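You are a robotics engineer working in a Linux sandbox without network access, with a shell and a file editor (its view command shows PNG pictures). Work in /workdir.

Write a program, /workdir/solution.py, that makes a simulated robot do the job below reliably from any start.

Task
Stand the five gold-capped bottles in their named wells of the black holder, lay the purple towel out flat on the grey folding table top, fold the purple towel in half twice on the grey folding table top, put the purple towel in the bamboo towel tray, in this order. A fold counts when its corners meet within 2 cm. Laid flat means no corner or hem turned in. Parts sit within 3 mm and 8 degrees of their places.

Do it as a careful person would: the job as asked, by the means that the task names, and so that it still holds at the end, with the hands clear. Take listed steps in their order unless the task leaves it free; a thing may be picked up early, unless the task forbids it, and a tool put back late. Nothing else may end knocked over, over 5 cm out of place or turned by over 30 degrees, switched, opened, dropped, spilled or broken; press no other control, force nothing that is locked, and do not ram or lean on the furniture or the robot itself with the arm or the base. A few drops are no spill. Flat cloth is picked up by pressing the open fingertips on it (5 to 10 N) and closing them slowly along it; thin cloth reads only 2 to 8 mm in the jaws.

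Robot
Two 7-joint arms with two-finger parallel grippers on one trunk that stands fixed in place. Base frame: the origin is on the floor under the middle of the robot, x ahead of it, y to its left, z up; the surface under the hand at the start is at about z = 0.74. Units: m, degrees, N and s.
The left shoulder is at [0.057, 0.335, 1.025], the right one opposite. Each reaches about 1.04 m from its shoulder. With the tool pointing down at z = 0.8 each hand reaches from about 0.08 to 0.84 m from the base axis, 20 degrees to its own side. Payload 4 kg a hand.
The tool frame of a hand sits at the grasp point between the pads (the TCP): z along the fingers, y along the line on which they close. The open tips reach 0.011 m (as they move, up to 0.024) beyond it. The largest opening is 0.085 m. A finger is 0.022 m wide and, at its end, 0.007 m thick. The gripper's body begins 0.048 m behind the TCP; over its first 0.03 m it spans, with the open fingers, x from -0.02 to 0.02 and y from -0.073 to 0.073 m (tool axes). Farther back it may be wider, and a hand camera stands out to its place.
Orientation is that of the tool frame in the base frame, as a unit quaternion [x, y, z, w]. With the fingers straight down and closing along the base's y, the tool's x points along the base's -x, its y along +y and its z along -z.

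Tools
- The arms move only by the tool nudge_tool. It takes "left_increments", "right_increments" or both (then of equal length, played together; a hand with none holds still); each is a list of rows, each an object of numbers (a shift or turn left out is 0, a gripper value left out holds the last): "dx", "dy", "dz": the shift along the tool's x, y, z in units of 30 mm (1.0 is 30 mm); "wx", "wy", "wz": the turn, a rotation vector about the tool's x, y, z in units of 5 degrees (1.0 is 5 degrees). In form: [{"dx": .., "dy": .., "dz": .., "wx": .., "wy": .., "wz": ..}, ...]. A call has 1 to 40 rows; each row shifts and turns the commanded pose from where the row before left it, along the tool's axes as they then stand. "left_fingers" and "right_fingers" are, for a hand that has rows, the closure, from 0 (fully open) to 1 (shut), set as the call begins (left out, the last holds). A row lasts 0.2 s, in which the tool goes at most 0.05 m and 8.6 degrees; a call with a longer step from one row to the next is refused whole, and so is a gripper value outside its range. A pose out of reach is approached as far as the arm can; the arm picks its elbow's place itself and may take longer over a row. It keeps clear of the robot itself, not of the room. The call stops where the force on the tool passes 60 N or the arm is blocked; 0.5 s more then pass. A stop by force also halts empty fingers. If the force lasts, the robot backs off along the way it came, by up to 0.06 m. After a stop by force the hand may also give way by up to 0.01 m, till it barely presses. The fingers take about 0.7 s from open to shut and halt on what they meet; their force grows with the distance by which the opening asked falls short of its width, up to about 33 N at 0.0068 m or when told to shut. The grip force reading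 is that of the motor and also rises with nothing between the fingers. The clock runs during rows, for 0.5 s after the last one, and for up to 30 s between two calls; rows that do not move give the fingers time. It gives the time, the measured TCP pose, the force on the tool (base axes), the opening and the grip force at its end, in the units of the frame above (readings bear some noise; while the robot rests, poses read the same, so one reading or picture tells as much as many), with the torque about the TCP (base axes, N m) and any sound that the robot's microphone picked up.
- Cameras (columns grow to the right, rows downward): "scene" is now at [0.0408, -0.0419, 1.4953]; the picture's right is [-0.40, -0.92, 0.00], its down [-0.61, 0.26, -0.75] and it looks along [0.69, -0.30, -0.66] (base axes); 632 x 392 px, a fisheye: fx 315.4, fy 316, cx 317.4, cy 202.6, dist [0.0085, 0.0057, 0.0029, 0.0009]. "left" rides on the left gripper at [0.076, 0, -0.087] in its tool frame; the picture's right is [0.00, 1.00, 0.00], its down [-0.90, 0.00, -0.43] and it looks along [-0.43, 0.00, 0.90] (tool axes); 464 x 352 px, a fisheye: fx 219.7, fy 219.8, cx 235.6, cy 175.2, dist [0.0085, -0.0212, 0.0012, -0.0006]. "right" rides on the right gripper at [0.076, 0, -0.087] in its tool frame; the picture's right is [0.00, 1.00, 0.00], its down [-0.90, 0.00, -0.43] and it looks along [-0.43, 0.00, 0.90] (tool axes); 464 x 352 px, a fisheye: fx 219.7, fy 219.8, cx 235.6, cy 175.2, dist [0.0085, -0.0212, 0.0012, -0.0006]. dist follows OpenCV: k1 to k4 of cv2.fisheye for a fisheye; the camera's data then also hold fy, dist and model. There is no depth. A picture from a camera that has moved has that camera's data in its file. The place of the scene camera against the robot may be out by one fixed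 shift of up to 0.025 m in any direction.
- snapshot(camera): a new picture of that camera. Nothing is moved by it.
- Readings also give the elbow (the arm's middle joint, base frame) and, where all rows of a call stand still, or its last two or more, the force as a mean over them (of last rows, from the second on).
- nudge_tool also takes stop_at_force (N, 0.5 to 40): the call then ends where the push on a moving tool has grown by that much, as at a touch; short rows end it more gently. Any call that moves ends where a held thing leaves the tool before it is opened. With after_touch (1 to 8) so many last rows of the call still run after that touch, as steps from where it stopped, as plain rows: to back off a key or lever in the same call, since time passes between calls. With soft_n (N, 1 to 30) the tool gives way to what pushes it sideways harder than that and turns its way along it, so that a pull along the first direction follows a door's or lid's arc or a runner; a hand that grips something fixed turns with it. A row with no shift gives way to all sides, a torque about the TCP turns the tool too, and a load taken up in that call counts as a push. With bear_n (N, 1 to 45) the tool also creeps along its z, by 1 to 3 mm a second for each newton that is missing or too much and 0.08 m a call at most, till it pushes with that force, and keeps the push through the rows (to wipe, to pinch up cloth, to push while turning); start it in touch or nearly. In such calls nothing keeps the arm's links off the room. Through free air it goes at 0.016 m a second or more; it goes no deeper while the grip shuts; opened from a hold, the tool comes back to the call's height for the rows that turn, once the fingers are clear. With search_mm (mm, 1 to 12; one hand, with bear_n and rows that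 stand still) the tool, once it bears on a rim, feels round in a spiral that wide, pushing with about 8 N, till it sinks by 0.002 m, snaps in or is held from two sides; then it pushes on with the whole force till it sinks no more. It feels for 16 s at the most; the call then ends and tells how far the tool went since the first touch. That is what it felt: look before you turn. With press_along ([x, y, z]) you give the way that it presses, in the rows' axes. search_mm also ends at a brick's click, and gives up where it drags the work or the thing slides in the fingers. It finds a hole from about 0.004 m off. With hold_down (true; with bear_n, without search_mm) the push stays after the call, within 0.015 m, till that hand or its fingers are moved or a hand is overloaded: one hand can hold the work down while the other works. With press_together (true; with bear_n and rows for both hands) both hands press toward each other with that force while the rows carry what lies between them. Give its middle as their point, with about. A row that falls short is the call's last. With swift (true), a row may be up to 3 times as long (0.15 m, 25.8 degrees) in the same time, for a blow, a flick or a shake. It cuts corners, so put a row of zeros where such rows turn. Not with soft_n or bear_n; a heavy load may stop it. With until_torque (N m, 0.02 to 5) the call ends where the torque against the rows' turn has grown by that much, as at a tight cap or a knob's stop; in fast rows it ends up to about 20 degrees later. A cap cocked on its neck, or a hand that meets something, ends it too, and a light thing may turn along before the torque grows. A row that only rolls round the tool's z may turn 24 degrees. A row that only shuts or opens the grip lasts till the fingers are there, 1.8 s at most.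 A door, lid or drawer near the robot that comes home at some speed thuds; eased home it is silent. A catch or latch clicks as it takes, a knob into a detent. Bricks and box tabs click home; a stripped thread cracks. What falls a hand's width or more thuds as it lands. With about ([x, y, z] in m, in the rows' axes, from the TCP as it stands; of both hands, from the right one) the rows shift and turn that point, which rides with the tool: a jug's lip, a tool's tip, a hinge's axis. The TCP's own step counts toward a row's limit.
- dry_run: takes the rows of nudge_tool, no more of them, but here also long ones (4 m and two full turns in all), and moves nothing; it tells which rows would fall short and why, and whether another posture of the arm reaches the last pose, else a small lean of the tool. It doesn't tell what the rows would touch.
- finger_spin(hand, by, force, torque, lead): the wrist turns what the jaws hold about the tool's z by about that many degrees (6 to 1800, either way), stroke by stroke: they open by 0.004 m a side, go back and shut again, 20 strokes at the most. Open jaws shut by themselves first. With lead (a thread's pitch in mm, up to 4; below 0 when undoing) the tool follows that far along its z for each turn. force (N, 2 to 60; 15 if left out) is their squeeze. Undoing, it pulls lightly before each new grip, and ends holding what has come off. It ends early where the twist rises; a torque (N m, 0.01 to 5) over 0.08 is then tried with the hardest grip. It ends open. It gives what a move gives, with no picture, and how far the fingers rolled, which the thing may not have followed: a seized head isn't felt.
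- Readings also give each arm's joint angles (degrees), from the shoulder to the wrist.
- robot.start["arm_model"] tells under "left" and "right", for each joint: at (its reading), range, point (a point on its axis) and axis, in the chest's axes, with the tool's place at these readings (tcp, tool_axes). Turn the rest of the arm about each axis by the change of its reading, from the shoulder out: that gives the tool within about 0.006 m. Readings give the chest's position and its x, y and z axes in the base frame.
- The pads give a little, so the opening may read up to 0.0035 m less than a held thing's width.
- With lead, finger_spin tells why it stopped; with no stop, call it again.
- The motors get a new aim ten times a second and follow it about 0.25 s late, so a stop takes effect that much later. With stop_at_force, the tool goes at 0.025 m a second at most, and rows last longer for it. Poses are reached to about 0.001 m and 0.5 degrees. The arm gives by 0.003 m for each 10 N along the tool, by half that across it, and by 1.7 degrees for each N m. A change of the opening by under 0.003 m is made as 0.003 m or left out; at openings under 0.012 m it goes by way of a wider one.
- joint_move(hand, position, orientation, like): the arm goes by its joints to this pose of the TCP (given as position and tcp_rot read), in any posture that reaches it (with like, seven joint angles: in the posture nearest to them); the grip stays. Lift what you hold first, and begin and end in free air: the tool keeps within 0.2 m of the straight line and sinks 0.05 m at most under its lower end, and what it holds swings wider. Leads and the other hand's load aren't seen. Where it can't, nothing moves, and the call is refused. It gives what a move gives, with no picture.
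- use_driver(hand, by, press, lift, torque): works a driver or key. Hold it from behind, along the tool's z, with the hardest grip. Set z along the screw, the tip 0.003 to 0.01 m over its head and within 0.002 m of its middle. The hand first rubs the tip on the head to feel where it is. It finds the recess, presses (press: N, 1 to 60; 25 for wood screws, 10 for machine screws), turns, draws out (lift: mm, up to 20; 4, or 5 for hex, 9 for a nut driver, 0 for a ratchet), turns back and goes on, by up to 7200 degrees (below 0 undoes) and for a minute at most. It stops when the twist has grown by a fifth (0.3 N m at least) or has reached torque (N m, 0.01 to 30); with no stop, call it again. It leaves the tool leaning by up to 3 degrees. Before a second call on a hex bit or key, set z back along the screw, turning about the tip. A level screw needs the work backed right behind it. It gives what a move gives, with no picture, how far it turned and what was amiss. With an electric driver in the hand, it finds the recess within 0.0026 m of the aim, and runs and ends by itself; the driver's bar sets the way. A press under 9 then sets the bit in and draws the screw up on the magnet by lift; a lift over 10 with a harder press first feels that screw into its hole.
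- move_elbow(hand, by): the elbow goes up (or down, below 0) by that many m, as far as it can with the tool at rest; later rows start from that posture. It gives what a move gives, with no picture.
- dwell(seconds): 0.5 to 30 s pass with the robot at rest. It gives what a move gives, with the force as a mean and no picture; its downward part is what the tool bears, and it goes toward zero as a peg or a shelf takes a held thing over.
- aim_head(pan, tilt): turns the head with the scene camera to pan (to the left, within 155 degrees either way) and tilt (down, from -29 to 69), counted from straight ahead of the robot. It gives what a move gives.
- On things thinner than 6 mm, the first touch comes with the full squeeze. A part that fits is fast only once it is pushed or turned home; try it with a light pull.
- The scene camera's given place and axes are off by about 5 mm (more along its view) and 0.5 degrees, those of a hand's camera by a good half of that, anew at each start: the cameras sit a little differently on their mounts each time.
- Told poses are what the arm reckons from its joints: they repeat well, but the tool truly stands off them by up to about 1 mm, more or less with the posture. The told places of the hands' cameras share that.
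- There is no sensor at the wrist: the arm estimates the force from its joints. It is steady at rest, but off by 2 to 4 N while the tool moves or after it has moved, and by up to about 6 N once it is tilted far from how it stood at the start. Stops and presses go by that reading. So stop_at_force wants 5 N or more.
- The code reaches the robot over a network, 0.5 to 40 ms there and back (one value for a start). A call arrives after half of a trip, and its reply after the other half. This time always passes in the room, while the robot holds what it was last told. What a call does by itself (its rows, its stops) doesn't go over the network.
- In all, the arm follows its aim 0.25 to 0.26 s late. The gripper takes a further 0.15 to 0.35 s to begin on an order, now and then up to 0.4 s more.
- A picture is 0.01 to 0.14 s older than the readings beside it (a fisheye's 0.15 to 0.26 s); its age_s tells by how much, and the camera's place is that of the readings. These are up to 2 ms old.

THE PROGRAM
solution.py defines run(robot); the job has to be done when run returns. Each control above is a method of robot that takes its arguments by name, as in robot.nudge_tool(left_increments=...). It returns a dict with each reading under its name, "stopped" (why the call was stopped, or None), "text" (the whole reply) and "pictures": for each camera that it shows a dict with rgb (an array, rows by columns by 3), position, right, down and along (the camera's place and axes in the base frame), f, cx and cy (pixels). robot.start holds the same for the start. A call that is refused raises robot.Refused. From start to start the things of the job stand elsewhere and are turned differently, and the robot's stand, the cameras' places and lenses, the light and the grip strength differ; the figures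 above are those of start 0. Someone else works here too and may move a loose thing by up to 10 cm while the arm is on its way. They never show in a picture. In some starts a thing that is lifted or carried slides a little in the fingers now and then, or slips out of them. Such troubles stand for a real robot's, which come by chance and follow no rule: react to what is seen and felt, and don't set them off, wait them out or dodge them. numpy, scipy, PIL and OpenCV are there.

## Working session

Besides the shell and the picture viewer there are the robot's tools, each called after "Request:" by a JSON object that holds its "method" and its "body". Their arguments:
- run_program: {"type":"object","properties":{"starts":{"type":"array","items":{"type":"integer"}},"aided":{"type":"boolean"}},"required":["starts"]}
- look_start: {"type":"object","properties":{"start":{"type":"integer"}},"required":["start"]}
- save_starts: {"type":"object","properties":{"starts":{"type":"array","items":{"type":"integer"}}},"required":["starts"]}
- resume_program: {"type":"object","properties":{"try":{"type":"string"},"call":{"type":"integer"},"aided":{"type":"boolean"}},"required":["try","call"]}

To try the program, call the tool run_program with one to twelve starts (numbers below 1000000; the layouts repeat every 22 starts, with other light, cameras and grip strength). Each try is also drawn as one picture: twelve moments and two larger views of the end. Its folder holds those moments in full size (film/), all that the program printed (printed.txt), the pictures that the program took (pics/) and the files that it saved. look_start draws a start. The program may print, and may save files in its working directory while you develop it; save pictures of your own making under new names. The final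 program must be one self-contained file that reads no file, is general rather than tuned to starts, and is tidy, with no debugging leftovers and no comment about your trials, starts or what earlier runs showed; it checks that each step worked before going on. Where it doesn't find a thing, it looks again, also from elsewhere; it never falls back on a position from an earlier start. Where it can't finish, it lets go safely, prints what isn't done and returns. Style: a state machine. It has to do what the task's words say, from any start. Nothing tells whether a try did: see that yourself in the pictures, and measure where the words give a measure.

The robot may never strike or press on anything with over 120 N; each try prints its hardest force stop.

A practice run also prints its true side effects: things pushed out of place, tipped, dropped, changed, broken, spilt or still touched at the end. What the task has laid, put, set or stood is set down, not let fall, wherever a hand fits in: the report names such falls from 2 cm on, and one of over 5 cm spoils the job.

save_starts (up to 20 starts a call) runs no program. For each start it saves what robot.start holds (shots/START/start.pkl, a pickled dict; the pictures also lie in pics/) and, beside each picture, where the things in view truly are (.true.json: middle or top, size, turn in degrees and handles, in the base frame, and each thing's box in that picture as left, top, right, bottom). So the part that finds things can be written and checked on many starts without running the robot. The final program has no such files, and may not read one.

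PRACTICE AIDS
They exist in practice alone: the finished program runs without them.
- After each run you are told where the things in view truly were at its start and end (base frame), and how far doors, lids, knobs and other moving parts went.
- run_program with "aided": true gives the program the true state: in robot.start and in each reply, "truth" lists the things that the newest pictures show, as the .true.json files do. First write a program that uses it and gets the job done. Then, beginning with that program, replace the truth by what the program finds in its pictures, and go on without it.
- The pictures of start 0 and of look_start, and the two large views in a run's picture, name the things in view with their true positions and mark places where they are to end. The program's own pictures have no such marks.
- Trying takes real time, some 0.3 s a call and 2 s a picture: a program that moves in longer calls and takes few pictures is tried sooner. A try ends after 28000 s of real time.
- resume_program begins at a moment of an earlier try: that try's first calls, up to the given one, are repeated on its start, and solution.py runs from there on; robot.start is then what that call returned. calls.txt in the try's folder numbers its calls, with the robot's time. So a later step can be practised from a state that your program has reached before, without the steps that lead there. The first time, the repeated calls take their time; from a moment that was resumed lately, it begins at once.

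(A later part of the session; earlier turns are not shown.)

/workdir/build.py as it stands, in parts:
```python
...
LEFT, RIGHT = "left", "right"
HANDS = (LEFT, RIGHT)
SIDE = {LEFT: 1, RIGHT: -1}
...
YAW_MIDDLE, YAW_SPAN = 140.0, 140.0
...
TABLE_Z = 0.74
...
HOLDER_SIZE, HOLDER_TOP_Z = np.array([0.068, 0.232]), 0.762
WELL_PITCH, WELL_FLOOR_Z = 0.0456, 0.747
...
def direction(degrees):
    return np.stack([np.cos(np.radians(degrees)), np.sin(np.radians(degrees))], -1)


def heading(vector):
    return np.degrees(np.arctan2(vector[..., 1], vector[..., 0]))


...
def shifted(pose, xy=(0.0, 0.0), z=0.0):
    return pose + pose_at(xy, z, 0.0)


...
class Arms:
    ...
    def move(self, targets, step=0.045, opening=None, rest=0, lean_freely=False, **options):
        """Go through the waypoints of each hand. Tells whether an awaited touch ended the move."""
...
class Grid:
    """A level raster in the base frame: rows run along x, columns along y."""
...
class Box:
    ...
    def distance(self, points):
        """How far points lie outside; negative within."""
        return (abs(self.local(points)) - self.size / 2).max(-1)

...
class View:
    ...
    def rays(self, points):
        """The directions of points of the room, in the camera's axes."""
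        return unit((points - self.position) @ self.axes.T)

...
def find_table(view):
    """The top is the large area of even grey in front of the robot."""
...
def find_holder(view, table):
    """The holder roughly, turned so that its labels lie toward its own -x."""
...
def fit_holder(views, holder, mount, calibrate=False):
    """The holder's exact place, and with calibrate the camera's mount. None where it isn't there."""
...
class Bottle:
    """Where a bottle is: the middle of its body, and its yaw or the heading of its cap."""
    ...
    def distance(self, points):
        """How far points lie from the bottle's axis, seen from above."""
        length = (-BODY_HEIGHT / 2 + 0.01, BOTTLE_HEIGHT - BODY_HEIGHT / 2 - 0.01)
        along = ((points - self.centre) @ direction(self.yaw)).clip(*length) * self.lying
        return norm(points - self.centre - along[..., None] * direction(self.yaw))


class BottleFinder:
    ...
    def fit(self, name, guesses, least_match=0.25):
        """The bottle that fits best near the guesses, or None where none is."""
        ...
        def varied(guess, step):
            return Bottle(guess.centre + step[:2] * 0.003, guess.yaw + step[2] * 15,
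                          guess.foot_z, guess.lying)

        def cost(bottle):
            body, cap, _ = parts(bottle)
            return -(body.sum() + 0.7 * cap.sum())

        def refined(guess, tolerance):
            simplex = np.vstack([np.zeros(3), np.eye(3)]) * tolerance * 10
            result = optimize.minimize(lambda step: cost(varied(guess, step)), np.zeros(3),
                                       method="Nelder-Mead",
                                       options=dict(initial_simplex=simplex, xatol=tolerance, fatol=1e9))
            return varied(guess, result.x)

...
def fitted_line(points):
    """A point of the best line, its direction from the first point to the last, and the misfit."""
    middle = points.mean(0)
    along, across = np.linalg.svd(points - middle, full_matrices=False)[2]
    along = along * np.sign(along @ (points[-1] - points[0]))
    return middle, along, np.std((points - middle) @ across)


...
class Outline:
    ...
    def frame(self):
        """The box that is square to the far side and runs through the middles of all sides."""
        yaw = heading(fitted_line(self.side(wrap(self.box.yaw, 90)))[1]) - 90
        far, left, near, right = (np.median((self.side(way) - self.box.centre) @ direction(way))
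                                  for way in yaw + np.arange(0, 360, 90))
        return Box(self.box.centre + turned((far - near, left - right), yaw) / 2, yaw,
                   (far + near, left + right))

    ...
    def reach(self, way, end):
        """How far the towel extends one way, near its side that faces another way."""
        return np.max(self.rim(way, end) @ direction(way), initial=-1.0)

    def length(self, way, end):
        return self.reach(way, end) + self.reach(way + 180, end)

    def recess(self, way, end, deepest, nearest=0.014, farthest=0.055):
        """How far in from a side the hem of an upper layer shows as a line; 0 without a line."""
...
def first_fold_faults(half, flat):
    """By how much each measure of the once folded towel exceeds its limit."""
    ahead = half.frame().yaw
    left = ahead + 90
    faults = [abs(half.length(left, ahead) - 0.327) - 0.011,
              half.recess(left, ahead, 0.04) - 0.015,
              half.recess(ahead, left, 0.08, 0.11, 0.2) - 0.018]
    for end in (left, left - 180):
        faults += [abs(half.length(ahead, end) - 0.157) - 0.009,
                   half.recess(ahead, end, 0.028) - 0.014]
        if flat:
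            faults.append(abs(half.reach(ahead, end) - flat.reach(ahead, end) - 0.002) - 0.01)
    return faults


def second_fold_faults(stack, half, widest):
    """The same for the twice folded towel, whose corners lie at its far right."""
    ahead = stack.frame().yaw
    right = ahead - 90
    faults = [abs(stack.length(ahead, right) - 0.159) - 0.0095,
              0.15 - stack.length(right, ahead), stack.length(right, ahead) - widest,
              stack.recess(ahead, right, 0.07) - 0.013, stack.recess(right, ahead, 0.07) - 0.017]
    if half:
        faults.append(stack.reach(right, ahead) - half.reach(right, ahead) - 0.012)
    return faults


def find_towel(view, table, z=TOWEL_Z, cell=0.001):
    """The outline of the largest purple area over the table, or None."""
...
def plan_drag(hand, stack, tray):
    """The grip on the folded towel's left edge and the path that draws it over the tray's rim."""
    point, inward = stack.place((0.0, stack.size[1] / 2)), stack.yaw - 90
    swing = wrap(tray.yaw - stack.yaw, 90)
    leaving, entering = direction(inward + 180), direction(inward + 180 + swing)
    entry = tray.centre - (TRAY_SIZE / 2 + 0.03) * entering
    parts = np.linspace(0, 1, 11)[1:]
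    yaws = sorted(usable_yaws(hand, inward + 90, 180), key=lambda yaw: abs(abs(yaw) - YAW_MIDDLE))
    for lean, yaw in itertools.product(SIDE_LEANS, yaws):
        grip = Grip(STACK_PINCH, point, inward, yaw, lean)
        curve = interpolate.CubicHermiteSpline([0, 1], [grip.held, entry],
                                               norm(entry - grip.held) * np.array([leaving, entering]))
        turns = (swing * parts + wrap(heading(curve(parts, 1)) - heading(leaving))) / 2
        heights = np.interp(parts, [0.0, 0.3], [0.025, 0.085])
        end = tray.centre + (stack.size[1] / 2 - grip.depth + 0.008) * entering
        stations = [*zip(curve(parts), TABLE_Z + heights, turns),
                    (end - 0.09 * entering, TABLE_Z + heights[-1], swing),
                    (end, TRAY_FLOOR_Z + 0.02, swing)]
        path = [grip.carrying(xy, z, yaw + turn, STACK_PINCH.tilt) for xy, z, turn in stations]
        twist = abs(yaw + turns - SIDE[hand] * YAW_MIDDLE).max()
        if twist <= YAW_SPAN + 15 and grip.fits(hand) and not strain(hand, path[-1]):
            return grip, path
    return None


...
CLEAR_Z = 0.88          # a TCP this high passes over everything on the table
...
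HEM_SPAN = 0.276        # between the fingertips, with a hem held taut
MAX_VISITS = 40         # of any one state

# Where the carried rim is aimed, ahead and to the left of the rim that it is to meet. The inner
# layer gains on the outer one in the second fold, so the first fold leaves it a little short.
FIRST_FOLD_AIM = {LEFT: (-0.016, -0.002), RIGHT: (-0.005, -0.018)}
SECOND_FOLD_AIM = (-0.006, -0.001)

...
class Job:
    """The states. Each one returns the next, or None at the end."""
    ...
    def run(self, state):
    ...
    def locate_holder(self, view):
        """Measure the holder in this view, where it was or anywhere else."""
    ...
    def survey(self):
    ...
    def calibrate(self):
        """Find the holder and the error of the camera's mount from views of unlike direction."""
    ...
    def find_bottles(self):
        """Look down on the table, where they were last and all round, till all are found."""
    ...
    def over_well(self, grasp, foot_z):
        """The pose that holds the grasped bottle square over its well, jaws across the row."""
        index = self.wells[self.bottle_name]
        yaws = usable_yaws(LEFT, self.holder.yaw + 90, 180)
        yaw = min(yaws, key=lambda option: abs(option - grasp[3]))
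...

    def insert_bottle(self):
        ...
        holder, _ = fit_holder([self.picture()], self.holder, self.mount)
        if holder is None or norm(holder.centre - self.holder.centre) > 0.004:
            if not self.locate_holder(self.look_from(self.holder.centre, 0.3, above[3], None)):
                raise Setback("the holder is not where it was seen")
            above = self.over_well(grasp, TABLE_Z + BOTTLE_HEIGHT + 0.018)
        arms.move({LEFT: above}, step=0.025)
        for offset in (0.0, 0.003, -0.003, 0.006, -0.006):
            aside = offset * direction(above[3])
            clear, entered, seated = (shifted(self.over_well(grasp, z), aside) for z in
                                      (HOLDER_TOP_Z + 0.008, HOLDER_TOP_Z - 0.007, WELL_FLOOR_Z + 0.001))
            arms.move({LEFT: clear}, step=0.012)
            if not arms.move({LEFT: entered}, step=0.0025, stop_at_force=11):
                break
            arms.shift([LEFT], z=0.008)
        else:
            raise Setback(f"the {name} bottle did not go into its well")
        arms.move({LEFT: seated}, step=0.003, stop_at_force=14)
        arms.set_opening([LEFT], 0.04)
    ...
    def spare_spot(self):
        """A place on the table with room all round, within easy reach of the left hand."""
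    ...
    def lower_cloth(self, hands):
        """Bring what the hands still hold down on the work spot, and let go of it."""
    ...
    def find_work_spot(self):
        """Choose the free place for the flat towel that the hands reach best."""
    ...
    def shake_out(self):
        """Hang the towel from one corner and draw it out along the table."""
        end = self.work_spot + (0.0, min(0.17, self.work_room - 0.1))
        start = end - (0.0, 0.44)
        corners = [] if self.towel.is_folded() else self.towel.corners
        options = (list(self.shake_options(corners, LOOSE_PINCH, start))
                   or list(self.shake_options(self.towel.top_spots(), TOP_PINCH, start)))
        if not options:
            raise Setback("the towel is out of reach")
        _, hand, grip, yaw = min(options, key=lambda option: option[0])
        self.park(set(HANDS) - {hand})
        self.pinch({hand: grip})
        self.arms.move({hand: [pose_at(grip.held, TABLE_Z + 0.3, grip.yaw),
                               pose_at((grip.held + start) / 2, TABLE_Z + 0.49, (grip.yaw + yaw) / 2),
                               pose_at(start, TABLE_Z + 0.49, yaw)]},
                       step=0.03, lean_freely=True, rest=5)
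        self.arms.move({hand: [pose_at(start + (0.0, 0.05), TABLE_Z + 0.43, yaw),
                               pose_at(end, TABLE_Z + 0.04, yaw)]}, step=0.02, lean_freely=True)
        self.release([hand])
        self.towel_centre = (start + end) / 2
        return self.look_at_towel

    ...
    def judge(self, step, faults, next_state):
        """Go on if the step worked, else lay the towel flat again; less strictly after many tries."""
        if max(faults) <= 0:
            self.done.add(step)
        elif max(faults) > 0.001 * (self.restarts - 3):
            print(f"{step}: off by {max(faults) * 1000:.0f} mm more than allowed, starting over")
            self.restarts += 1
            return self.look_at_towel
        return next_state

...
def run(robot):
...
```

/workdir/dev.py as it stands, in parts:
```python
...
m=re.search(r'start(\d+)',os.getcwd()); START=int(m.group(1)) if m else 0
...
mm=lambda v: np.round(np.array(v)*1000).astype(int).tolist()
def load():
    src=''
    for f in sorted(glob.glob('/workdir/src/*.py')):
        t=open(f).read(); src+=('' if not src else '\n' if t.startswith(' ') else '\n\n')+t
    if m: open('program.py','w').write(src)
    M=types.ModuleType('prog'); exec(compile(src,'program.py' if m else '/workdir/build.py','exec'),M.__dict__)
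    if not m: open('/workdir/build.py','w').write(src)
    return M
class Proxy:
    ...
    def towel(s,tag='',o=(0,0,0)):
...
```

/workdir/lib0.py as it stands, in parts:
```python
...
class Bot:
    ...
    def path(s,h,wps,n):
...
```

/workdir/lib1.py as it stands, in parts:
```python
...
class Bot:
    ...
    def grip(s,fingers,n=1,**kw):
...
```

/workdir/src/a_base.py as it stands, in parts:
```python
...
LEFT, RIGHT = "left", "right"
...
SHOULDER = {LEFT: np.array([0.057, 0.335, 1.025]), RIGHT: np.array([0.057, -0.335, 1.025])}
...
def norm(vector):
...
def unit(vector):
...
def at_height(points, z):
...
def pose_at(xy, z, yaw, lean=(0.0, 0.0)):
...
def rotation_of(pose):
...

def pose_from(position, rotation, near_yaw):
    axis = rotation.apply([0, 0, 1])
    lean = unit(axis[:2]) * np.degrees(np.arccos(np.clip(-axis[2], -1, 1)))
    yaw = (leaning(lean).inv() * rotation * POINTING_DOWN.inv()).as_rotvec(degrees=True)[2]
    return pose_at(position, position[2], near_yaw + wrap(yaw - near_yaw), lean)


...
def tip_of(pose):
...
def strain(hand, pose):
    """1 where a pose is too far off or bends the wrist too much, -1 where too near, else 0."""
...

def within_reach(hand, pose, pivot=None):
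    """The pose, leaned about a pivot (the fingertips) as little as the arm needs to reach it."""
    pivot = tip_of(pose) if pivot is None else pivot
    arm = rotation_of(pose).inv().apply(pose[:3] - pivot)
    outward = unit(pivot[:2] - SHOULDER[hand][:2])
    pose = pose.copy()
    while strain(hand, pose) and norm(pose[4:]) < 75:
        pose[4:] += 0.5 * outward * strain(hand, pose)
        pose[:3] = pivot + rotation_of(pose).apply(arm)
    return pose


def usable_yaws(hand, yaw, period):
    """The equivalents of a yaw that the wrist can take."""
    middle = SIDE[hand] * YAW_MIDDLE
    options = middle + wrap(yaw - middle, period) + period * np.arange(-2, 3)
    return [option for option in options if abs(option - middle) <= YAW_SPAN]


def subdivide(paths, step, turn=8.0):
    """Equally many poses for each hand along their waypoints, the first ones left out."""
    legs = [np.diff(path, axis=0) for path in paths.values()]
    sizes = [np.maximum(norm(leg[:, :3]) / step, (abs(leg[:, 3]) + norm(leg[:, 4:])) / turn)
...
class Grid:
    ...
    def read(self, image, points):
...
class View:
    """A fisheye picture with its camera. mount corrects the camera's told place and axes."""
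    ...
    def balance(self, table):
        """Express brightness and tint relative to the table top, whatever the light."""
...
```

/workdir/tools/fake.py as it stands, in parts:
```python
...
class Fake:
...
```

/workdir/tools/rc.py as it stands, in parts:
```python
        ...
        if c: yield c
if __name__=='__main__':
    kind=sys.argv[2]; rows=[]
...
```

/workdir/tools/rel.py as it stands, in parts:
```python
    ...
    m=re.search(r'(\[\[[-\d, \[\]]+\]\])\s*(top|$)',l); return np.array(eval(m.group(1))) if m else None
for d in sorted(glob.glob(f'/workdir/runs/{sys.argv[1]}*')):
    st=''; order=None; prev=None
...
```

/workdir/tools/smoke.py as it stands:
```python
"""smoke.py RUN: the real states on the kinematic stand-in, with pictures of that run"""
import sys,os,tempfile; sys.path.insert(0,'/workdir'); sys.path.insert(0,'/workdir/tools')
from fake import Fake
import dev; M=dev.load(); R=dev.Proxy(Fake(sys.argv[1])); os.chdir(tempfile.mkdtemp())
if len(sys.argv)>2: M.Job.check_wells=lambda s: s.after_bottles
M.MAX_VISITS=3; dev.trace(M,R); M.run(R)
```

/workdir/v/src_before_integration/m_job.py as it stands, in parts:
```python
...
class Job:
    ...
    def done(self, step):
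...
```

```bash
cd /workdir; python - <<'E'
s=open('src/a_base.py').read()
i=s.index('def within_reach'); j=s.index('def usable_yaws')
s=s[:i]+'''def within_reach(hand, pose, pivot=None):
    """The pose, leaned about a pivot (the fingertips) as little as the arm needs to reach it.

    High up and near the shoulder no lean will do; there the pose also moves outward.
    """
    pivot = tip_of(pose) if pivot is None else pivot
    arm = rotation_of(pose).inv().apply(pose[:3] - pivot)
    outward = unit(pivot[:2] - SHOULDER[hand][:2])
    pose, last_way = pose.copy(), 0
    for _ in range(300):
        way = strain(hand, pose)
        if not way or norm(pose[4:]) >= 75:
            break
        if way == -last_way:
            pivot = pivot + at_height(0.005 * outward, 0.0)
        pose[4:] += 0.5 * outward * way
        pose[:3] = pivot + rotation_of(pose).apply(arm)
        last_way = way
    return pose


'''+s[j:]
open('src/a_base.py','w').write(s)
E
cat > tools/t10.py <<'E'
from off import *
for z in (1.05,1.15,1.23):
    out=[]
    for r in np.arange(.2,.6,.04):
        p=within_reach(RIGHT,pose_at(SHOULDER[RIGHT][:2]+(r,0),z,-140)); out.append(f"{r:.2f}>{tip_of(p)[0]-.057:.2f}/{p[4]:.0f}/{strain(RIGHT,p)}")
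    print(z,*out)
E
cat > tools/t11.py <<'E'
"""measures of the checks, from the pictures of an unaided run"""
from off import *
import json
from PIL import Image
from multiprocessing import Pool
def pic(fn):
    d=json.load(open(fn[:-4]+'.json')); d={k:(np.array(v) if isinstance(v,list) else v) for k,v in d.items()}
    d['rgb']=np.array(Image.open(fn).convert('RGB')); return d
def one(run):
    fs=sorted(glob.glob(run+'/pics/*_left.png'))[1:]; v=View(pic(sorted(glob.glob(run+'/pics/*_scene.png'))[1])); t=find_table(v)
    vs=[View(pic(f)).balance(t) for f in fs[:5]]; mount=fit_holder(vs,find_holder(vs[0],t),np.zeros(6),True)[1]
    out=[run[-3:]]; m=lambda *a: str(mm(a)).replace(' ',''); flat=half=None
    for f in fs[5:]:
        p=pic(f); h=p['position'][2]-.74
        if h<.2 or abs(p['right'][1])<.9 or p['position'][1]>t.centre[1]+.42: continue
        V=View(p,mount).balance(t); n=os.path.basename(f)[:3]
        if h>.42:
            o=find_towel(V,t)
            if o and o.cover>.96: flat=o
            continue
        z=.748 if h>.29 else .753 if p['position'][1]<t.centre[1]+.2 else .758
        o=find_towel(V,t,z)
        if not o or not o.whole or flat is None: continue
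        y=o.frame().yaw
        if z==.748 and o.cover>.4:
            half=o; out.append(f" {n} f1 over {m(*[o.reach(y,y+e)-flat.reach(y,y+e) for e in(90,-90)])} len {m(o.length(y,y+90),o.length(y,y-90),o.length(y+90,y))} rec {m(o.recess(y,y+90,.028),o.recess(y,y-90,.028),o.recess(y,y+90,.08,.11,.2),o.recess(y+90,y,.04))} Rover {m(o.reach(y-90,y)-flat.reach(y-90,y))}")
        elif z>.75:
            out.append(f" {n} {'f2' if z<.755 else 'tr'} rec {m(o.recess(y,y-90,.07),o.recess(y-90,y,.07))} len {m(o.length(y,y-90),o.length(y-90,y))}"+(f" over {m(o.reach(y,y-90)-half.reach(y,y-90),o.reach(y-90,y)-half.reach(y-90,y))}" if z<.755 else ''))
    return '\n'.join(out)
if __name__=='__main__':
    with Pool(2) as P: print('\n'.join(P.map(one,sorted(glob.glob(f'/workdir/runs/{sys.argv[1]}*')))))
E
cd tools; timeout 100 python t10.py; timeout 400 python t11.py 030; timeout 60 python rc.py 029 f2 | cut -c1-170
```

```text
1.05 0.20>0.20/-29/0 0.24>0.24/-22/0 0.28>0.28/-16/0 0.32>0.32/-10/0 0.36>0.36/-2/0 0.40>0.40/0/0 0.44>0.44/0/0 0.48>0.48/0/0 0.52>0.52/0/0 0.56>0.56/0/0
1.15 0.20>0.34/-9/0 0.24>0.34/-9/0 0.28>0.34/-9/0 0.32>0.34/-9/0 0.36>0.36/-4/0 0.40>0.40/0/0 0.44>0.44/0/0 0.48>0.48/0/0 0.52>0.52/1/0 0.56>0.56/4/0
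1.23 0.20>0.42/6/0 0.24>0.42/6/0 0.28>0.42/6/0 0.32>0.42/6/0 0.36>0.42/6/0 0.40>0.41/6/0 0.44>0.44/8/0 0.48>0.48/9/0 0.52>0.52/11/0 0.56>0.56/14/0
308
 192 f1 over [-9,0] len [157,155,328] rec [0,5,8,7] Rover [12]
 268 f1 over [-5,4] len [158,156,327] rec [0,13,9,11] Rover [12]
 284 f2 rec [0,4] len [159,169] over [-2,3]
 306 tr rec [0,15] len [161,158]
310
 171 f1 over [4,13] len [139,157,335] rec [0,21,43,0] Rover [23]
 247 f1 over [4,2] len [156,154,330] rec [0,6,0,13] Rover [15]
 263 f2 rec [9,0] len [163,169] over [-3,-3]
 285 tr rec [0,14] len [163,155]
312
 192 f1 over [0,3] len [159,155,329] rec [0,5,0,11] Rover [13]
 209 f2 rec [4,0] len [164,171] over [1,5]
 231 tr rec [8,11] len [169,161]
 287 f1 over [1,-3] len [150,156,324] rec [0,0,0,7] Rover [9]
 303 f2 rec [0,6] len [160,173] over [5,6]
 324 tr rec [4,12] len [161,160]
314
 219 f1 over [5,1] len [156,158,324] rec [0,0,0,7] Rover [9]
 235 f2 rec [6,9] len [162,173] over [-2,11]
 257 tr rec [4,17] len [162,159]
316
 233 f1 over [19,11] len [166,157,331] rec [0,0,0,7] Rover [13]
 288 f1 over [-5,2] len [158,159,328] rec [0,0,0,9] Rover [10]
 305 f2 rec [6,4] len [164,170] over [-1,5]
 326 tr rec [5,13] len [167,168]
 459 f1 over [4,2] len [158,157,326] rec [0,5,4,10] Rover [11]
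 475 f2 rec [6,0] len [157,166] over [-2,-1]
 496 tr rec [4,19] len [161,157]
 602 f1 over [0,1] len [150,157,325] rec [0,0,0,5] Rover [9]
 618 f2 rec [5,0] len [159,169] over [-2,11]
 638 tr rec [5,13] len [161,164]
318
 274 f1 over [2,-2] len [153,154,332] rec [0,4,0,0] Rover [15]
 291 f2 rec [12,6] len [163,169] over [-2,-1]
 310 tr rec [6,13] len [163,157]
319
 232 f1 over [-2,-2] len [149,154,324] rec [4,4,5,5] Rover [8]
 248 f2 rec [5,12] len [159,172] over [2,9]
 268 tr rec [0,14] len [162,164]
320
 194 f1 over [7,7] len [160,158,323] rec [0,0,0,9] Rover [8]
 211 f2 rec [13,7] len [163,168] over [2,7]
 287 f1 over [-3,2] len [152,155,328] rec [0,5,5,10] Rover [12]
 303 f2 rec [4,5] len [159,171] over [0,-3]
 324 tr rec [0,16] len [160,156]
321
 194 f1 over [-6,2] len [158,156,331] rec [0,6,0,9] Rover [17]
 211 f2 rec [5,6] len [162,170] over [-2,-1]
 233 tr rec [6,11] len [167,165]
324
 220 f1 over [-4,4] len [159,155,329] rec [0,7,2,8] Rover [12]
 236 f2 rec [7,9] len [165,172] over [-1,4]
 258 tr rec [4,14] len [166,166]
327
 216 f1 over [7,3] len [158,158,322] rec [0,0,0,8] Rover [9]
 233 f2 rec [4,9] len [158,168] over [0,9]
 255 tr rec [0,13] len [161,164]
329
 209 f1 over [-6,3] len [151,156,327] rec [27,9,6,12] Rover [10]
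 304 f1 over [1,1] len [146,158,333] rec [0,0,0,16] Rover [18]
 379 f1 over [-4,-1] len [156,156,327] rec [6,0,5,5] Rover [11]
 395 f2 rec [0,0] len [162,171] over [1,9]
 416 tr rec [0,15] len [164,170]
base    243/88  before B-A [16,-16]  C-D [-4,-9]   after A-D [-24,-30] B-A [20,-3]   C-D [-1,-11]  B-C [-2,-21]  z [16,8,9,3]    worst 38 w 7 lean 0 box [158,169]
base    268/83  before B-A [3,-4]    C-D [-8,0]    after A-D [-9,-20]  B-A [2,-8]    C-D [-2,-2]   B-C [-5,-26]  z [24,9,10,3]   worst 29 w 12 lean 0 box [160,173]
base    277/133 before B-A [-8,-14]  C-D [-6,-7]   after A-D [-6,-22]  B-A [-7,-2]   C-D [-6,-7]   B-C [-7,-17]  z [19,3,9,6]    worst 27 w 7 lean 0 box [166,167]
base2   264/167 before B-A [9,-17]   C-D [-12,-8]  after A-D [-12,-32] B-A [7,-4]    C-D [-11,-8]  B-C [6,-28]   z [16,5,8,3]    worst 36 w 6 lean 0 box [161,176]
base2   266/65  before B-A [0,-11]   C-D [-2,-7]   after A-D [-3,-25]  B-A [0,-7]    C-D [-1,-8]   B-C [-2,-24]  z [20,7,9,3]    worst 32 w 10 lean 0 box [162,173]
base2   270/223 before B-A [-9,-19]  C-D [-7,-9]   after A-D [-5,-29]  B-A [-5,0]    C-D [-7,-8]   B-C [-3,-21]  z [20,3,8,6]    worst 31 w 6 lean 0 box [163,172]
base2   272/121 before B-A [10,-8]   C-D [1,-2]    after A-D [-10,-6]  B-A [13,-10]  C-D [1,-3]    B-C [3,-14]   z [21,14,9,4]   worst 17 w 7 lean 0 box [161,167]
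base2   280/166 before B-A [34,-13]  C-D [0,-3]    after A-D [-28,-19] B-A [30,-7]   C-D [0,-3]    B-C [1,-23]   z [24,7,8,3]    worst 34 w 12 lean 0 box [168,168]
drag    243/189 before B-A [-12,-8]  C-D [-8,-7]   after A-D [-1,-4]   B-A [-4,-12]  C-D [-8,-7]   B-C [3,-9]    z [27,14,5,3]   worst 17 w 7 lean 0 box [163,168]
drag    264/84  before B-A [4,-15]   C-D [-18,-10] after A-D [-23,-8]  B-A [8,-8]    C-D [-15,-15] B-C [0,-1]    z [25,18,12,3]  worst 24 w 7 lean 0 box [157,171]
drag    268/184 before B-A [7,-14]   C-D [-8,-6]   after A-D [-9,-5]   B-A [6,-9]    C-D [-9,-7]   B-C [6,-7]    z [26,14,6,3]   worst 14 w 7 lean 0 box [161,172]
drag    270/120 before B-A [13,-10]  C-D [-3,-7]   after A-D [-16,-2]  B-A [19,-9]   C-D [-3,-7]   B-C [5,-4]    z [25,12,7,3]   worst 21 w 6 lean 0 box [160,167]
drag    280/83  before B-A [13,-11]  C-D [-9,-4]   after A-D [-13,-3]  B-A [8,-11]   C-D [-6,-8]   B-C [0,-5]    z [22,17,11,4]  worst 14 w 7 lean 0 box [156,167]
drag2   267/83  before B-A [3,-13]   C-D [-8,-13]  after A-D [-5,-5]   B-A [2,-6]    C-D [-9,-13]  B-C [6,2]     z [22,15,10,8]  worst 16 w 7 lean 0 box [162,168]
drag2   272/204 before B-A [-2,-10]  C-D [-11,-7]  after A-D [-4,6]    B-A [-6,-15]  C-D [-11,-8]  B-C [2,-1]    z [21,16,6,3]   worst 16 w 7 lean 0 box [162,167]
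drag2   275/65  before B-A [-5,-13]  C-D [-5,-8]   after A-D [-6,-6]   B-A [-3,-13]  C-D [-3,-9]   B-C [-6,-10]  z [22,12,11,5]  worst 21 w 8 lean -6 box [160,166]
drag2   285/159 before B-A [7,-16]   C-D [-3,-11]  after A-D [-14,-3]  B-A [14,-10]  C-D [-3,-10]  B-C [3,-3]    z [22,10,6,5]   worst 17 w 7 lean 0 box [158,173]
```

```bash
cd /workdir; python - <<'E'
def sub(fn,old,new):
    fn='src/'+fn+'.py'; s=open(fn).read(); assert s.count(old)==1,(fn,old[:60],s.count(old)); open(fn,'w').write(s.replace(old,new))
sub('m_job','LEFT: (-0.016, -0.002)','LEFT: (-0.017, -0.002)')
sub('m_job','SECOND_FOLD_AIM = (-0.006, -0.001)','SECOND_FOLD_AIM = (-0.002, -0.001)')
sub('d_towel','''            faults.append(abs(half.reach(ahead, end) - flat.reach(ahead, end) - 0.002) - 0.01)''','''            faults.append(abs(half.reach(ahead, end) - flat.reach(ahead, end)) - 0.012)''')
sub('d_towel','''    """The same for the twice folded towel, whose corners lie at its far right."""
    ahead = stack.frame().yaw
    right = ahead - 90
    faults = [abs(stack.length(ahead, right) - 0.159) - 0.0095,
              0.15 - stack.length(right, ahead), stack.length(right, ahead) - widest,
              stack.recess(ahead, right, 0.07) - 0.013, stack.recess(right, ahead, 0.07) - 0.017]
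''','''    """The same for the twice folded towel, whose corners lie at its far right.

    Where the upper layers have slid off the lowest one, the stack is narrow and its top hem set in.
    """
    ahead = stack.frame().yaw
    right = ahead - 90
    width = stack.length(right, ahead)
    faults = [abs(stack.length(ahead, right) - 0.159) - 0.0095, 0.15 - width, width - widest,
              stack.recess(ahead, right, 0.07) - 0.013,
              stack.recess(right, ahead, 0.07) + max(0.164 - width, 0.0) / 2 - 0.0175]
''')
sub('n_towel','''        """Go on if the step worked, else lay the towel flat again; less strictly after many tries."""
        if max(faults) <= 0:
            self.done.add(step)
        elif max(faults) > 0.001 * (self.restarts - 3):
            print(f"{step}: off by {max(faults) * 1000:.0f} mm more than allowed, starting over")
''','''        """Go on if the step worked, else start the towel over; in the end, go on with a near miss."""
        if max(faults) <= 0:
            self.done.add(step)
        elif max(faults) > 0.001 * max(self.restarts - STRICT_RESTARTS, 0) ** 2:
            print(f"{step}: off by {max(faults) * 1000:.1f} mm more than allowed, starting over")
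''')
sub('m_job','''MAX_VISITS = 40         # of any one state
''','''MAX_VISITS = 40         # of any one state
STRICT_RESTARTS = 3     # of the towel, before the limits begin to widen
''')
E
python -c "import dev; dev.load()"; awk 'length>100 {print NR": "$0}' build.py; python - <<'E'
import ast,re
s=open('/workdir/build.py').read(); t=ast.parse(s)
names=[n.name for n in ast.walk(t) if isinstance(n,(ast.FunctionDef,ast.ClassDef))]+[x.id for n in t.body if isinstance(n,ast.Assign) for a in n.targets for x in ast.walk(a) if isinstance(x,ast.Name)]
print('unused',[n for n in names if len(re.findall(r'\b'+n+r'\b',s))<2])
E
```

```text
224:             rows.append(dict(zip(("dx", "dy", "dz", "wx", "wy", "wz"), map(float, [*shift, *turn]))))
417:     patch = Grid((0, 0), (2 * int(norm(np.broadcast_to(size, 2) / 2 + band) / grid.cell) + 1) * grid.cell,
475:     signal *= table.distance(view.hits(view.rays(at_height(grid.points, HOLDER_TOP_Z)), TABLE_Z)) < 0
480:     options = [Box(dark.place((-side * LABEL_WIDTH / 2, 0)), dark.yaw + 90 * (1 - side), HOLDER_SIZE)
492:     return np.array([np.median(view.sample(view.tint, spot, HOLDER_TOP_Z), (0, 1)) for spot in spots])
524:     """The holder's exact place, and with calibrate the camera's mount. None where it isn't there."""
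612:         """From -1 to 1: how much each pixel looks like the body of this bottle or its pale label."""
628:         maps = [cv2.resize(cv2.getRectSubPix(image.astype(np.float32), (side, side), tuple(corner + 70)),
651:                                        options=dict(initial_simplex=simplex, xatol=tolerance, fatol=1e9))
687:                 found.append(self.fit(name, [Bottle(spot + away, yaw, foot_z) for yaw in (0, 30, 60)]))
689:             found.append(self.fit(name, [Bottle(spot, yaw, foot_z, True) for yaw in range(0, 360, 20)]))
712:         (a, ahead, bend_a), (b, back, bend_b) = fitted_line(ring[3:21]), fitted_line(ring[-3:-21:-1])
737:         angles = (heading(np.roll(ring, 12, 0) - ring) - heading(np.roll(ring, -12, 0) - ring)) % 360
966:                                                norm(entry - grip.held) * np.array([leaving, entering]))
1038:             sides = {LEFT: self.table.centre[1] + 0.6, RIGHT: min(self.table.centre[1] - 0.45, -0.64)}
1039:         aside = {hand: pose_at((0.36, sides[hand]), 1.02, SIDE[hand] * YAW_MIDDLE) for hand in hands}
1108:             if self.locate_holder(view) and height < 0.3 and norm(self.holder.centre - expected) < 0.03:
1173:                 jaws = swept([bottle.centre + 0.045 * side * direction(yaw + 90) for side in (1, -1)])
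1176:                 options.append((abs(lean) + abs(yaw - liked) / 20 - 1000 * room, len(options), pose))
1239:                                       (HOLDER_TOP_Z + 0.008, HOLDER_TOP_Z - 0.007, WELL_FLOOR_Z + 0.001))
1256:         for distance in (-self.table.distance(grid.points), towel.box.distance(grid.points) if towel else 1):
1292:         """Take the bottle slantwise, swing the hand through a right angle and set it on its foot."""
1344:             over = pose_at(self.work_spot + (0.0, SIDE[hand] * 0.12 * (len(hands) - 1)), pose[2], pose[3])
1372:         return np.min([np.where(to_tray < 0, -to_tray - 0.006, grid.read(room, points)), abs(to_tray),
1390:             score -= 0.5 * (far - 0.77).clip(0) + 2 * (far - 0.82).clip(0) + 3 * (0.31 - near).clip(0)
1422:             just_laid = self.last_cover and max(left.point[0], right.point[0]) < self.work_spot[0] - 0.1
1456:                                pose_at((grip.held + start) / 2, TABLE_Z + 0.49, (grip.yaw + yaw) / 2),
1470:             return {hand: pose_at(self.work_spot + (ahead, SIDE[hand] * apart / 2), TABLE_Z + height, yaw)
1489:         arms.move({hand: [shifted(arms.pose[hand], (-0.02, SIDE[hand] * 0.02), height) for height in (0.01, 0.06)]
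1497:         """Go on if the step worked, else start the towel over; in the end, go on with a near miss."""
1507:         """The grips and arcs that take the near corners to the far ones, or None if there are none."""
1535:         return self.judge(FIRST_FOLD, first_fold_faults(self.towel, self.towel_before), self.fold_twice)
1560:         return self.judge(SECOND_FOLD, second_fold_faults(self.towel, self.towel_before, 0.177), self.stow)
1579:         hand = min(filter(plans.get, HANDS), key=lambda hand: abs(plans[hand][0].side_lean), default=None)
1625:         self.arms.move({hand: shifted(pose, z=max(0.0, CLEAR_Z - pose[2])) for hand, pose in poses.items()},
unused []
```

```bash
cd /workdir; cp build.py v/before_reflow.py; python - <<'E'
import glob
def sub(old,new):
    hits=[f for f in glob.glob('src/*.py') if old in open(f).read()]; assert len(hits)==1,(old,hits)
    s=open(hits[0]).read(); assert s.count(old)==1,old; open(hits[0],'w').write(s.replace(old,new))
def brk(before,after,n): sub(before+' '+after,before+'\n'+' '*n+after)
brk('rows.append(dict(zip(("dx", "dy", "dz", "wx", "wy", "wz"),','map(float',33)
sub('''    patch = Grid((0, 0), (2 * int(norm(np.broadcast_to(size, 2) / 2 + band) / grid.cell) + 1) * grid.cell,
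                 grid.cell)''','''    cells = 2 * int(norm(np.broadcast_to(size, 2) / 2 + band) / grid.cell) + 1
    patch = Grid((0, 0), cells * grid.cell, grid.cell)''')
sub('''    signal *= table.distance(view.hits(view.rays(at_height(grid.points, HOLDER_TOP_Z)), TABLE_Z)) < 0''','''    behind = view.hits(view.rays(at_height(grid.points, HOLDER_TOP_Z)), TABLE_Z)
    signal *= table.distance(behind) < 0''')
sub('''dark.yaw + 90 * (1 - side), HOLDER_SIZE)
               for side in (1, -1)]''','''dark.yaw + 90 * (1 - side),
                   HOLDER_SIZE) for side in (1, -1)]''')
brk('HOLDER_TOP_Z), (0, 1))','for spot in spots])',21)
sub("""The holder's exact place, and with calibrate the camera's mount. None where it isn't there.""","""The holder's exact place, or None, and with calibrate the camera's mount.""")
sub("how much each pixel looks like the body of this bottle or its pale label.","how much each pixel looks like this bottle's body or its pale label.")
sub('''        maps = [cv2.resize(cv2.getRectSubPix(image.astype(np.float32), (side, side), tuple(corner + 70)),''','''        maps = [cv2.resize(cv2.getRectSubPix(np.float32(image), (side, side), tuple(corner + 70)),''')
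sub('''            result = optimize.minimize(lambda step: cost(varied(guess, step)), np.zeros(3),
                                       method="Nelder-Mead",
                                       options=dict(initial_simplex=simplex, xatol=tolerance, fatol=1e9))''','''            options = dict(initial_simplex=simplex, xatol=tolerance, fatol=1e9)
            result = optimize.minimize(lambda step: cost(varied(guess, step)), np.zeros(3),
                                       method="Nelder-Mead", options=options)''')
sub('''                found.append(self.fit(name, [Bottle(spot + away, yaw, foot_z) for yaw in (0, 30, 60)]))''','''                standing = [Bottle(spot + away, yaw, foot_z) for yaw in (0, 30, 60)]
                found.append(self.fit(name, standing))''')
sub('''            found.append(self.fit(name, [Bottle(spot, yaw, foot_z, True) for yaw in range(0, 360, 20)]))''','''            lying = [Bottle(spot, yaw, foot_z, True) for yaw in range(0, 360, 20)]
            found.append(self.fit(name, lying))''')
sub('''        (a, ahead, bend_a), (b, back, bend_b) = fitted_line(ring[3:21]), fitted_line(ring[-3:-21:-1])''','''        a, ahead, bend_a = fitted_line(ring[3:21])
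        b, back, bend_b = fitted_line(ring[-3:-21:-1])''')
sub('''        angles = (heading(np.roll(ring, 12, 0) - ring) - heading(np.roll(ring, -12, 0) - ring)) % 360''','''        back, ahead = (heading(np.roll(ring, shift, 0) - ring) for shift in (12, -12))
        angles = (back - ahead) % 360''')
sub('''        curve = interpolate.CubicHermiteSpline([0, 1], [grip.held, entry],
                                               norm(entry - grip.held) * np.array([leaving, entering]))''','''        tangents = norm(entry - grip.held) * np.array([leaving, entering])
        curve = interpolate.CubicHermiteSpline([0, 1], [grip.held, entry], tangents)''')
brk('sides = {LEFT: self.table.centre[1] + 0.6,','RIGHT: min(',21)
brk('1.02, SIDE[hand] * YAW_MIDDLE)','for hand in hands}',17)
sub('''            if self.locate_holder(view) and height < 0.3 and norm(self.holder.centre - expected) < 0.03:''','''            found = self.locate_holder(view)
            if found and height < 0.3 and norm(self.holder.centre - expected) < 0.03:''')
brk('0.045 * side * direction(yaw + 90)','for side in (1, -1)])',30)
sub('''                options.append((abs(lean) + abs(yaw - liked) / 20 - 1000 * room, len(options), pose))''','''                cost = abs(lean) + abs(yaw - liked) / 20 - 1000 * room
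                options.append((cost, len(options), pose))''')
sub('''            clear, entered, seated = (shifted(self.over_well(grasp, z), aside) for z in
                                      (HOLDER_TOP_Z + 0.008, HOLDER_TOP_Z - 0.007, WELL_FLOOR_Z + 0.001))''','''            levels = (HOLDER_TOP_Z + 0.008, HOLDER_TOP_Z - 0.007, WELL_FLOOR_Z + 0.001)
            clear, entered, seated = (shifted(self.over_well(grasp, z), aside) for z in levels)''')
sub('''        for distance in (-self.table.distance(grid.points), towel.box.distance(grid.points) if towel else 1):
            room = np.minimum(room, distance)''','''        room = np.minimum(room, -self.table.distance(grid.points))
        if towel:
            room = np.minimum(room, towel.box.distance(grid.points))''')
sub("Take the bottle slantwise, swing the hand through a right angle and set it on its foot.","Take the bottle slantwise, swing it through a right angle and set it on its foot.")
sub('''            over = pose_at(self.work_spot + (0.0, SIDE[hand] * 0.12 * (len(hands) - 1)), pose[2], pose[3])''','''            aside = SIDE[hand] * 0.12 * (len(hands) - 1)
            over = pose_at(self.work_spot + (0.0, aside), pose[2], pose[3])''')
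sub('''        return np.min([np.where(to_tray < 0, -to_tray - 0.006, grid.read(room, points)), abs(to_tray),
                       self.holder.distance(points) - 0.04, 0.015 - self.table.distance(points)], 0)''','''        to_things = np.where(to_tray < 0, -to_tray - 0.006, grid.read(room, points))
        return np.min([to_things, abs(to_tray), self.holder.distance(points) - 0.04,
                       0.015 - self.table.distance(points)], 0)''')
sub('''            score -= 0.5 * (far - 0.77).clip(0) + 2 * (far - 0.82).clip(0) + 3 * (0.31 - near).clip(0)''','''            score -= 0.5 * (far - 0.77).clip(0) + 2 * (far - 0.82).clip(0)
            score -= 3 * (0.31 - near).clip(0)''')
sub('''            just_laid = self.last_cover and max(left.point[0], right.point[0]) < self.work_spot[0] - 0.1''','''            farther_end = max(left.point[0], right.point[0])
            just_laid = self.last_cover and farther_end < self.work_spot[0] - 0.1''')
sub('''        self.arms.move({hand: [pose_at(grip.held, TABLE_Z + 0.3, grip.yaw),
                               pose_at((grip.held + start) / 2, TABLE_Z + 0.49, (grip.yaw + yaw) / 2),
                               pose_at(start, TABLE_Z + 0.49, yaw)]},
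                       step=0.03, lean_freely=True, rest=5)''','''        rise = [pose_at(grip.held, TABLE_Z + 0.3, grip.yaw),
                pose_at((grip.held + start) / 2, TABLE_Z + 0.49, (grip.yaw + yaw) / 2),
                pose_at(start, TABLE_Z + 0.49, yaw)]
        self.arms.move({hand: rise}, step=0.03, lean_freely=True, rest=5)''')
sub('''            return {hand: pose_at(self.work_spot + (ahead, SIDE[hand] * apart / 2), TABLE_Z + height, yaw)
                    for hand''','''            return {hand: pose_at(self.work_spot + (ahead, SIDE[hand] * apart / 2),
                                  TABLE_Z + height, yaw)
                    for hand''')
sub('''        arms.move({hand: [shifted(arms.pose[hand], (-0.02, SIDE[hand] * 0.02), height) for height in (0.01, 0.06)]
                   for hand in HANDS}, step=0.015, lean_freely=True)''','''        arms.move({hand: [shifted(arms.pose[hand], (-0.02, side * 0.02), z) for z in (0.01, 0.06)]
                   for hand, side in SIDE.items()}, step=0.015, lean_freely=True)''')
sub("Go on if the step worked, else start the towel over; in the end, go on with a near miss.","Go on if the step worked, else start the towel over; at last a near miss will do.")
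sub("The grips and arcs that take the near corners to the far ones, or None if there are none.","The grips and arcs that take the near corners to the far ones, or None.")
sub('''        return self.judge(FIRST_FOLD, first_fold_faults(self.towel, self.towel_before), self.fold_twice)''','''        faults = first_fold_faults(self.towel, self.towel_before)
        return self.judge(FIRST_FOLD, faults, self.fold_twice)''')
sub('''        return self.judge(SECOND_FOLD, second_fold_faults(self.towel, self.towel_before, 0.177), self.stow)''','''        faults = second_fold_faults(self.towel, self.towel_before, 0.177)
        return self.judge(SECOND_FOLD, faults, self.stow)''')
sub('''        hand = min(filter(plans.get, HANDS), key=lambda hand: abs(plans[hand][0].side_lean), default=None)
        if hand is None:
            return self.find_work_spot
''','''        if not any(plans.values()):
            return self.find_work_spot
        hand = min(filter(plans.get, HANDS), key=lambda option: abs(plans[option][0].side_lean))
''')
sub('''        self.arms.move({hand: shifted(pose, z=max(0.0, CLEAR_Z - pose[2])) for hand, pose in poses.items()},
                       step=0.02, lean_freely=True)''','''        self.arms.move({hand: shifted(pose, z=max(0.0, CLEAR_Z - pose[2]))
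                        for hand, pose in poses.items()}, step=0.02, lean_freely=True)''')
E
python -c "import dev; dev.load()"; awk 'length>100 {print NR": "$0}' build.py
python tools/smoke.py 029_start272 nob 2>&1 | cut -c1-160 | tail -8; python tools/smoke.py 029_start285 nob 2>&1 | cut -c1-160 | tail -9; ls -d runs/025* | head -3; timeout 300 python tools/smoke.py $(basename $(ls -d runs/025* | head -1)) 2>&1 | cut -c1-160 | head -30
```

```text
[45 t=84 real=4] > check_second_fold 
[48 t=91 real=4] > stow 
[65 t=124 real=4] > check_tray 
[68 t=132 real=5] > look_back 
[68 t=132 real=5] > check_wells 
[68 t=132 real=5] > finish 
PRINT Not done: bottles in their wells
Not done: bottles in their wells
[33 t=60 real=3] > fold_twice 
[45 t=83 real=3] > check_second_fold 
[48 t=91 real=3] > stow 
[65 t=122 real=3] > check_tray 
[68 t=130 real=4] > look_back 
[68 t=130 real=4] > check_wells 
[68 t=130 real=4] > finish 
PRINT Not done: bottles in their wells
Not done: bottles in their wells
runs/025_start116
[0 t=73 real=0] > survey 
[3 t=74 real=1] > calibrate 
[13 t=88 real=2] > check_wells 
[15 t=94 real=3] > find_work_spot 
[17 t=97 real=3] > look_at_towel 
[27 t=107 real=4] > shake_out 
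[40 t=140 real=4] > look_at_towel 
[51 t=155 real=5] > shake_out 
[64 t=188 real=5] > look_at_towel 
[75 t=204 real=6] > shake_out 
[88 t=236 real=6] > finish 
PRINT Not done: towel laid flat; first fold; second fold; towel in the tray
Not done: towel laid flat; first fold; second fold; towel in the tray
```

```bash
cd /workdir; cat > tools/smoke2.py <<'E'
import sys,os,tempfile; sys.path.insert(0,'/workdir'); sys.path.insert(0,'/workdir/tools')
from fake import Fake
import dev,glob,pickle,numpy as np; M=dev.load(); F=Fake('025_start116'); os.chdir(tempfile.mkdtemp())
snap=F.snapshot
def first(camera):
    import inspect
    names=[f.function for f in inspect.stack()]
    for n in('find_bottles','pick_bottle','insert_bottle'):
        if n in names: return {'pictures':{camera:pickle.load(open([f for f in F.files if n in f][0],'rb'))['pic']}}
    return snap(camera)
F.snapshot=first
J=M.Job(F); J.survey(); J.calibrate(); J.wanted=list(J.wells); print(J.find_bottles().__name__,list(J.bottles),J.bottle_name)
J.holds_bottle=lambda: True
print(J.spare_spot())
for s in (J.pick_bottle,J.insert_bottle,J.recover):
    try: print(s().__name__)
    except M.Setback as e: print('setback',e)
J.find_work_spot(); J.work_spot=np.array([.47,-.43]); J.arms.pose['left'][2]=1; J.lower_cloth(M.HANDS); print('ok')
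for hand in M.HANDS:
    r=np.random.default_rng(1)
    bad=sum(bool(M.strain(hand,M.within_reach(hand,M.pose_at((r.uniform(.3,.8),r.uniform(-.5,.5)+.2*M.SIDE[hand]),r.uniform(.76,1.25),0)))) for _ in range(300)); print(hand,'still strained',bad)
E
timeout 400 python tools/smoke2.py; python tools/smoke.py 029_start283 nob 2>&1 | cut -c1-120 | sed -n 5,12p; cp build.py solution.py; cp build.py v/sol_031.py; grep -n "open(\|import " solution.py
```

```text
pick_bottle ['white', 'green', 'pink', 'blue', 'red'] red
[ 0.5655 -0.0525]
setback the red bottle is not where it was seen
check_wells
survey
ok
left still strained 0
right still strained 0
[15 t=29 real=2] > look_at_towel 
[18 t=32 real=3] > spread 
[32 t=64 real=3] > look_at_towel 
[38 t=75 real=4] > spread 
[52 t=106 real=5] > look_at_towel 
[57 t=117 real=5] > shake_out 
[70 t=149 real=5] > finish 
PRINT Not done: bottles in their wells; towel laid flat; first fold; second fold; towel in the tray
11:import collections
12:import contextlib
13:import copy
14:import itertools
16:import cv2
17:import numpy as np
18:from scipy import interpolate, ndimage, optimize
19:from scipy.spatial.transform import Rotation
```

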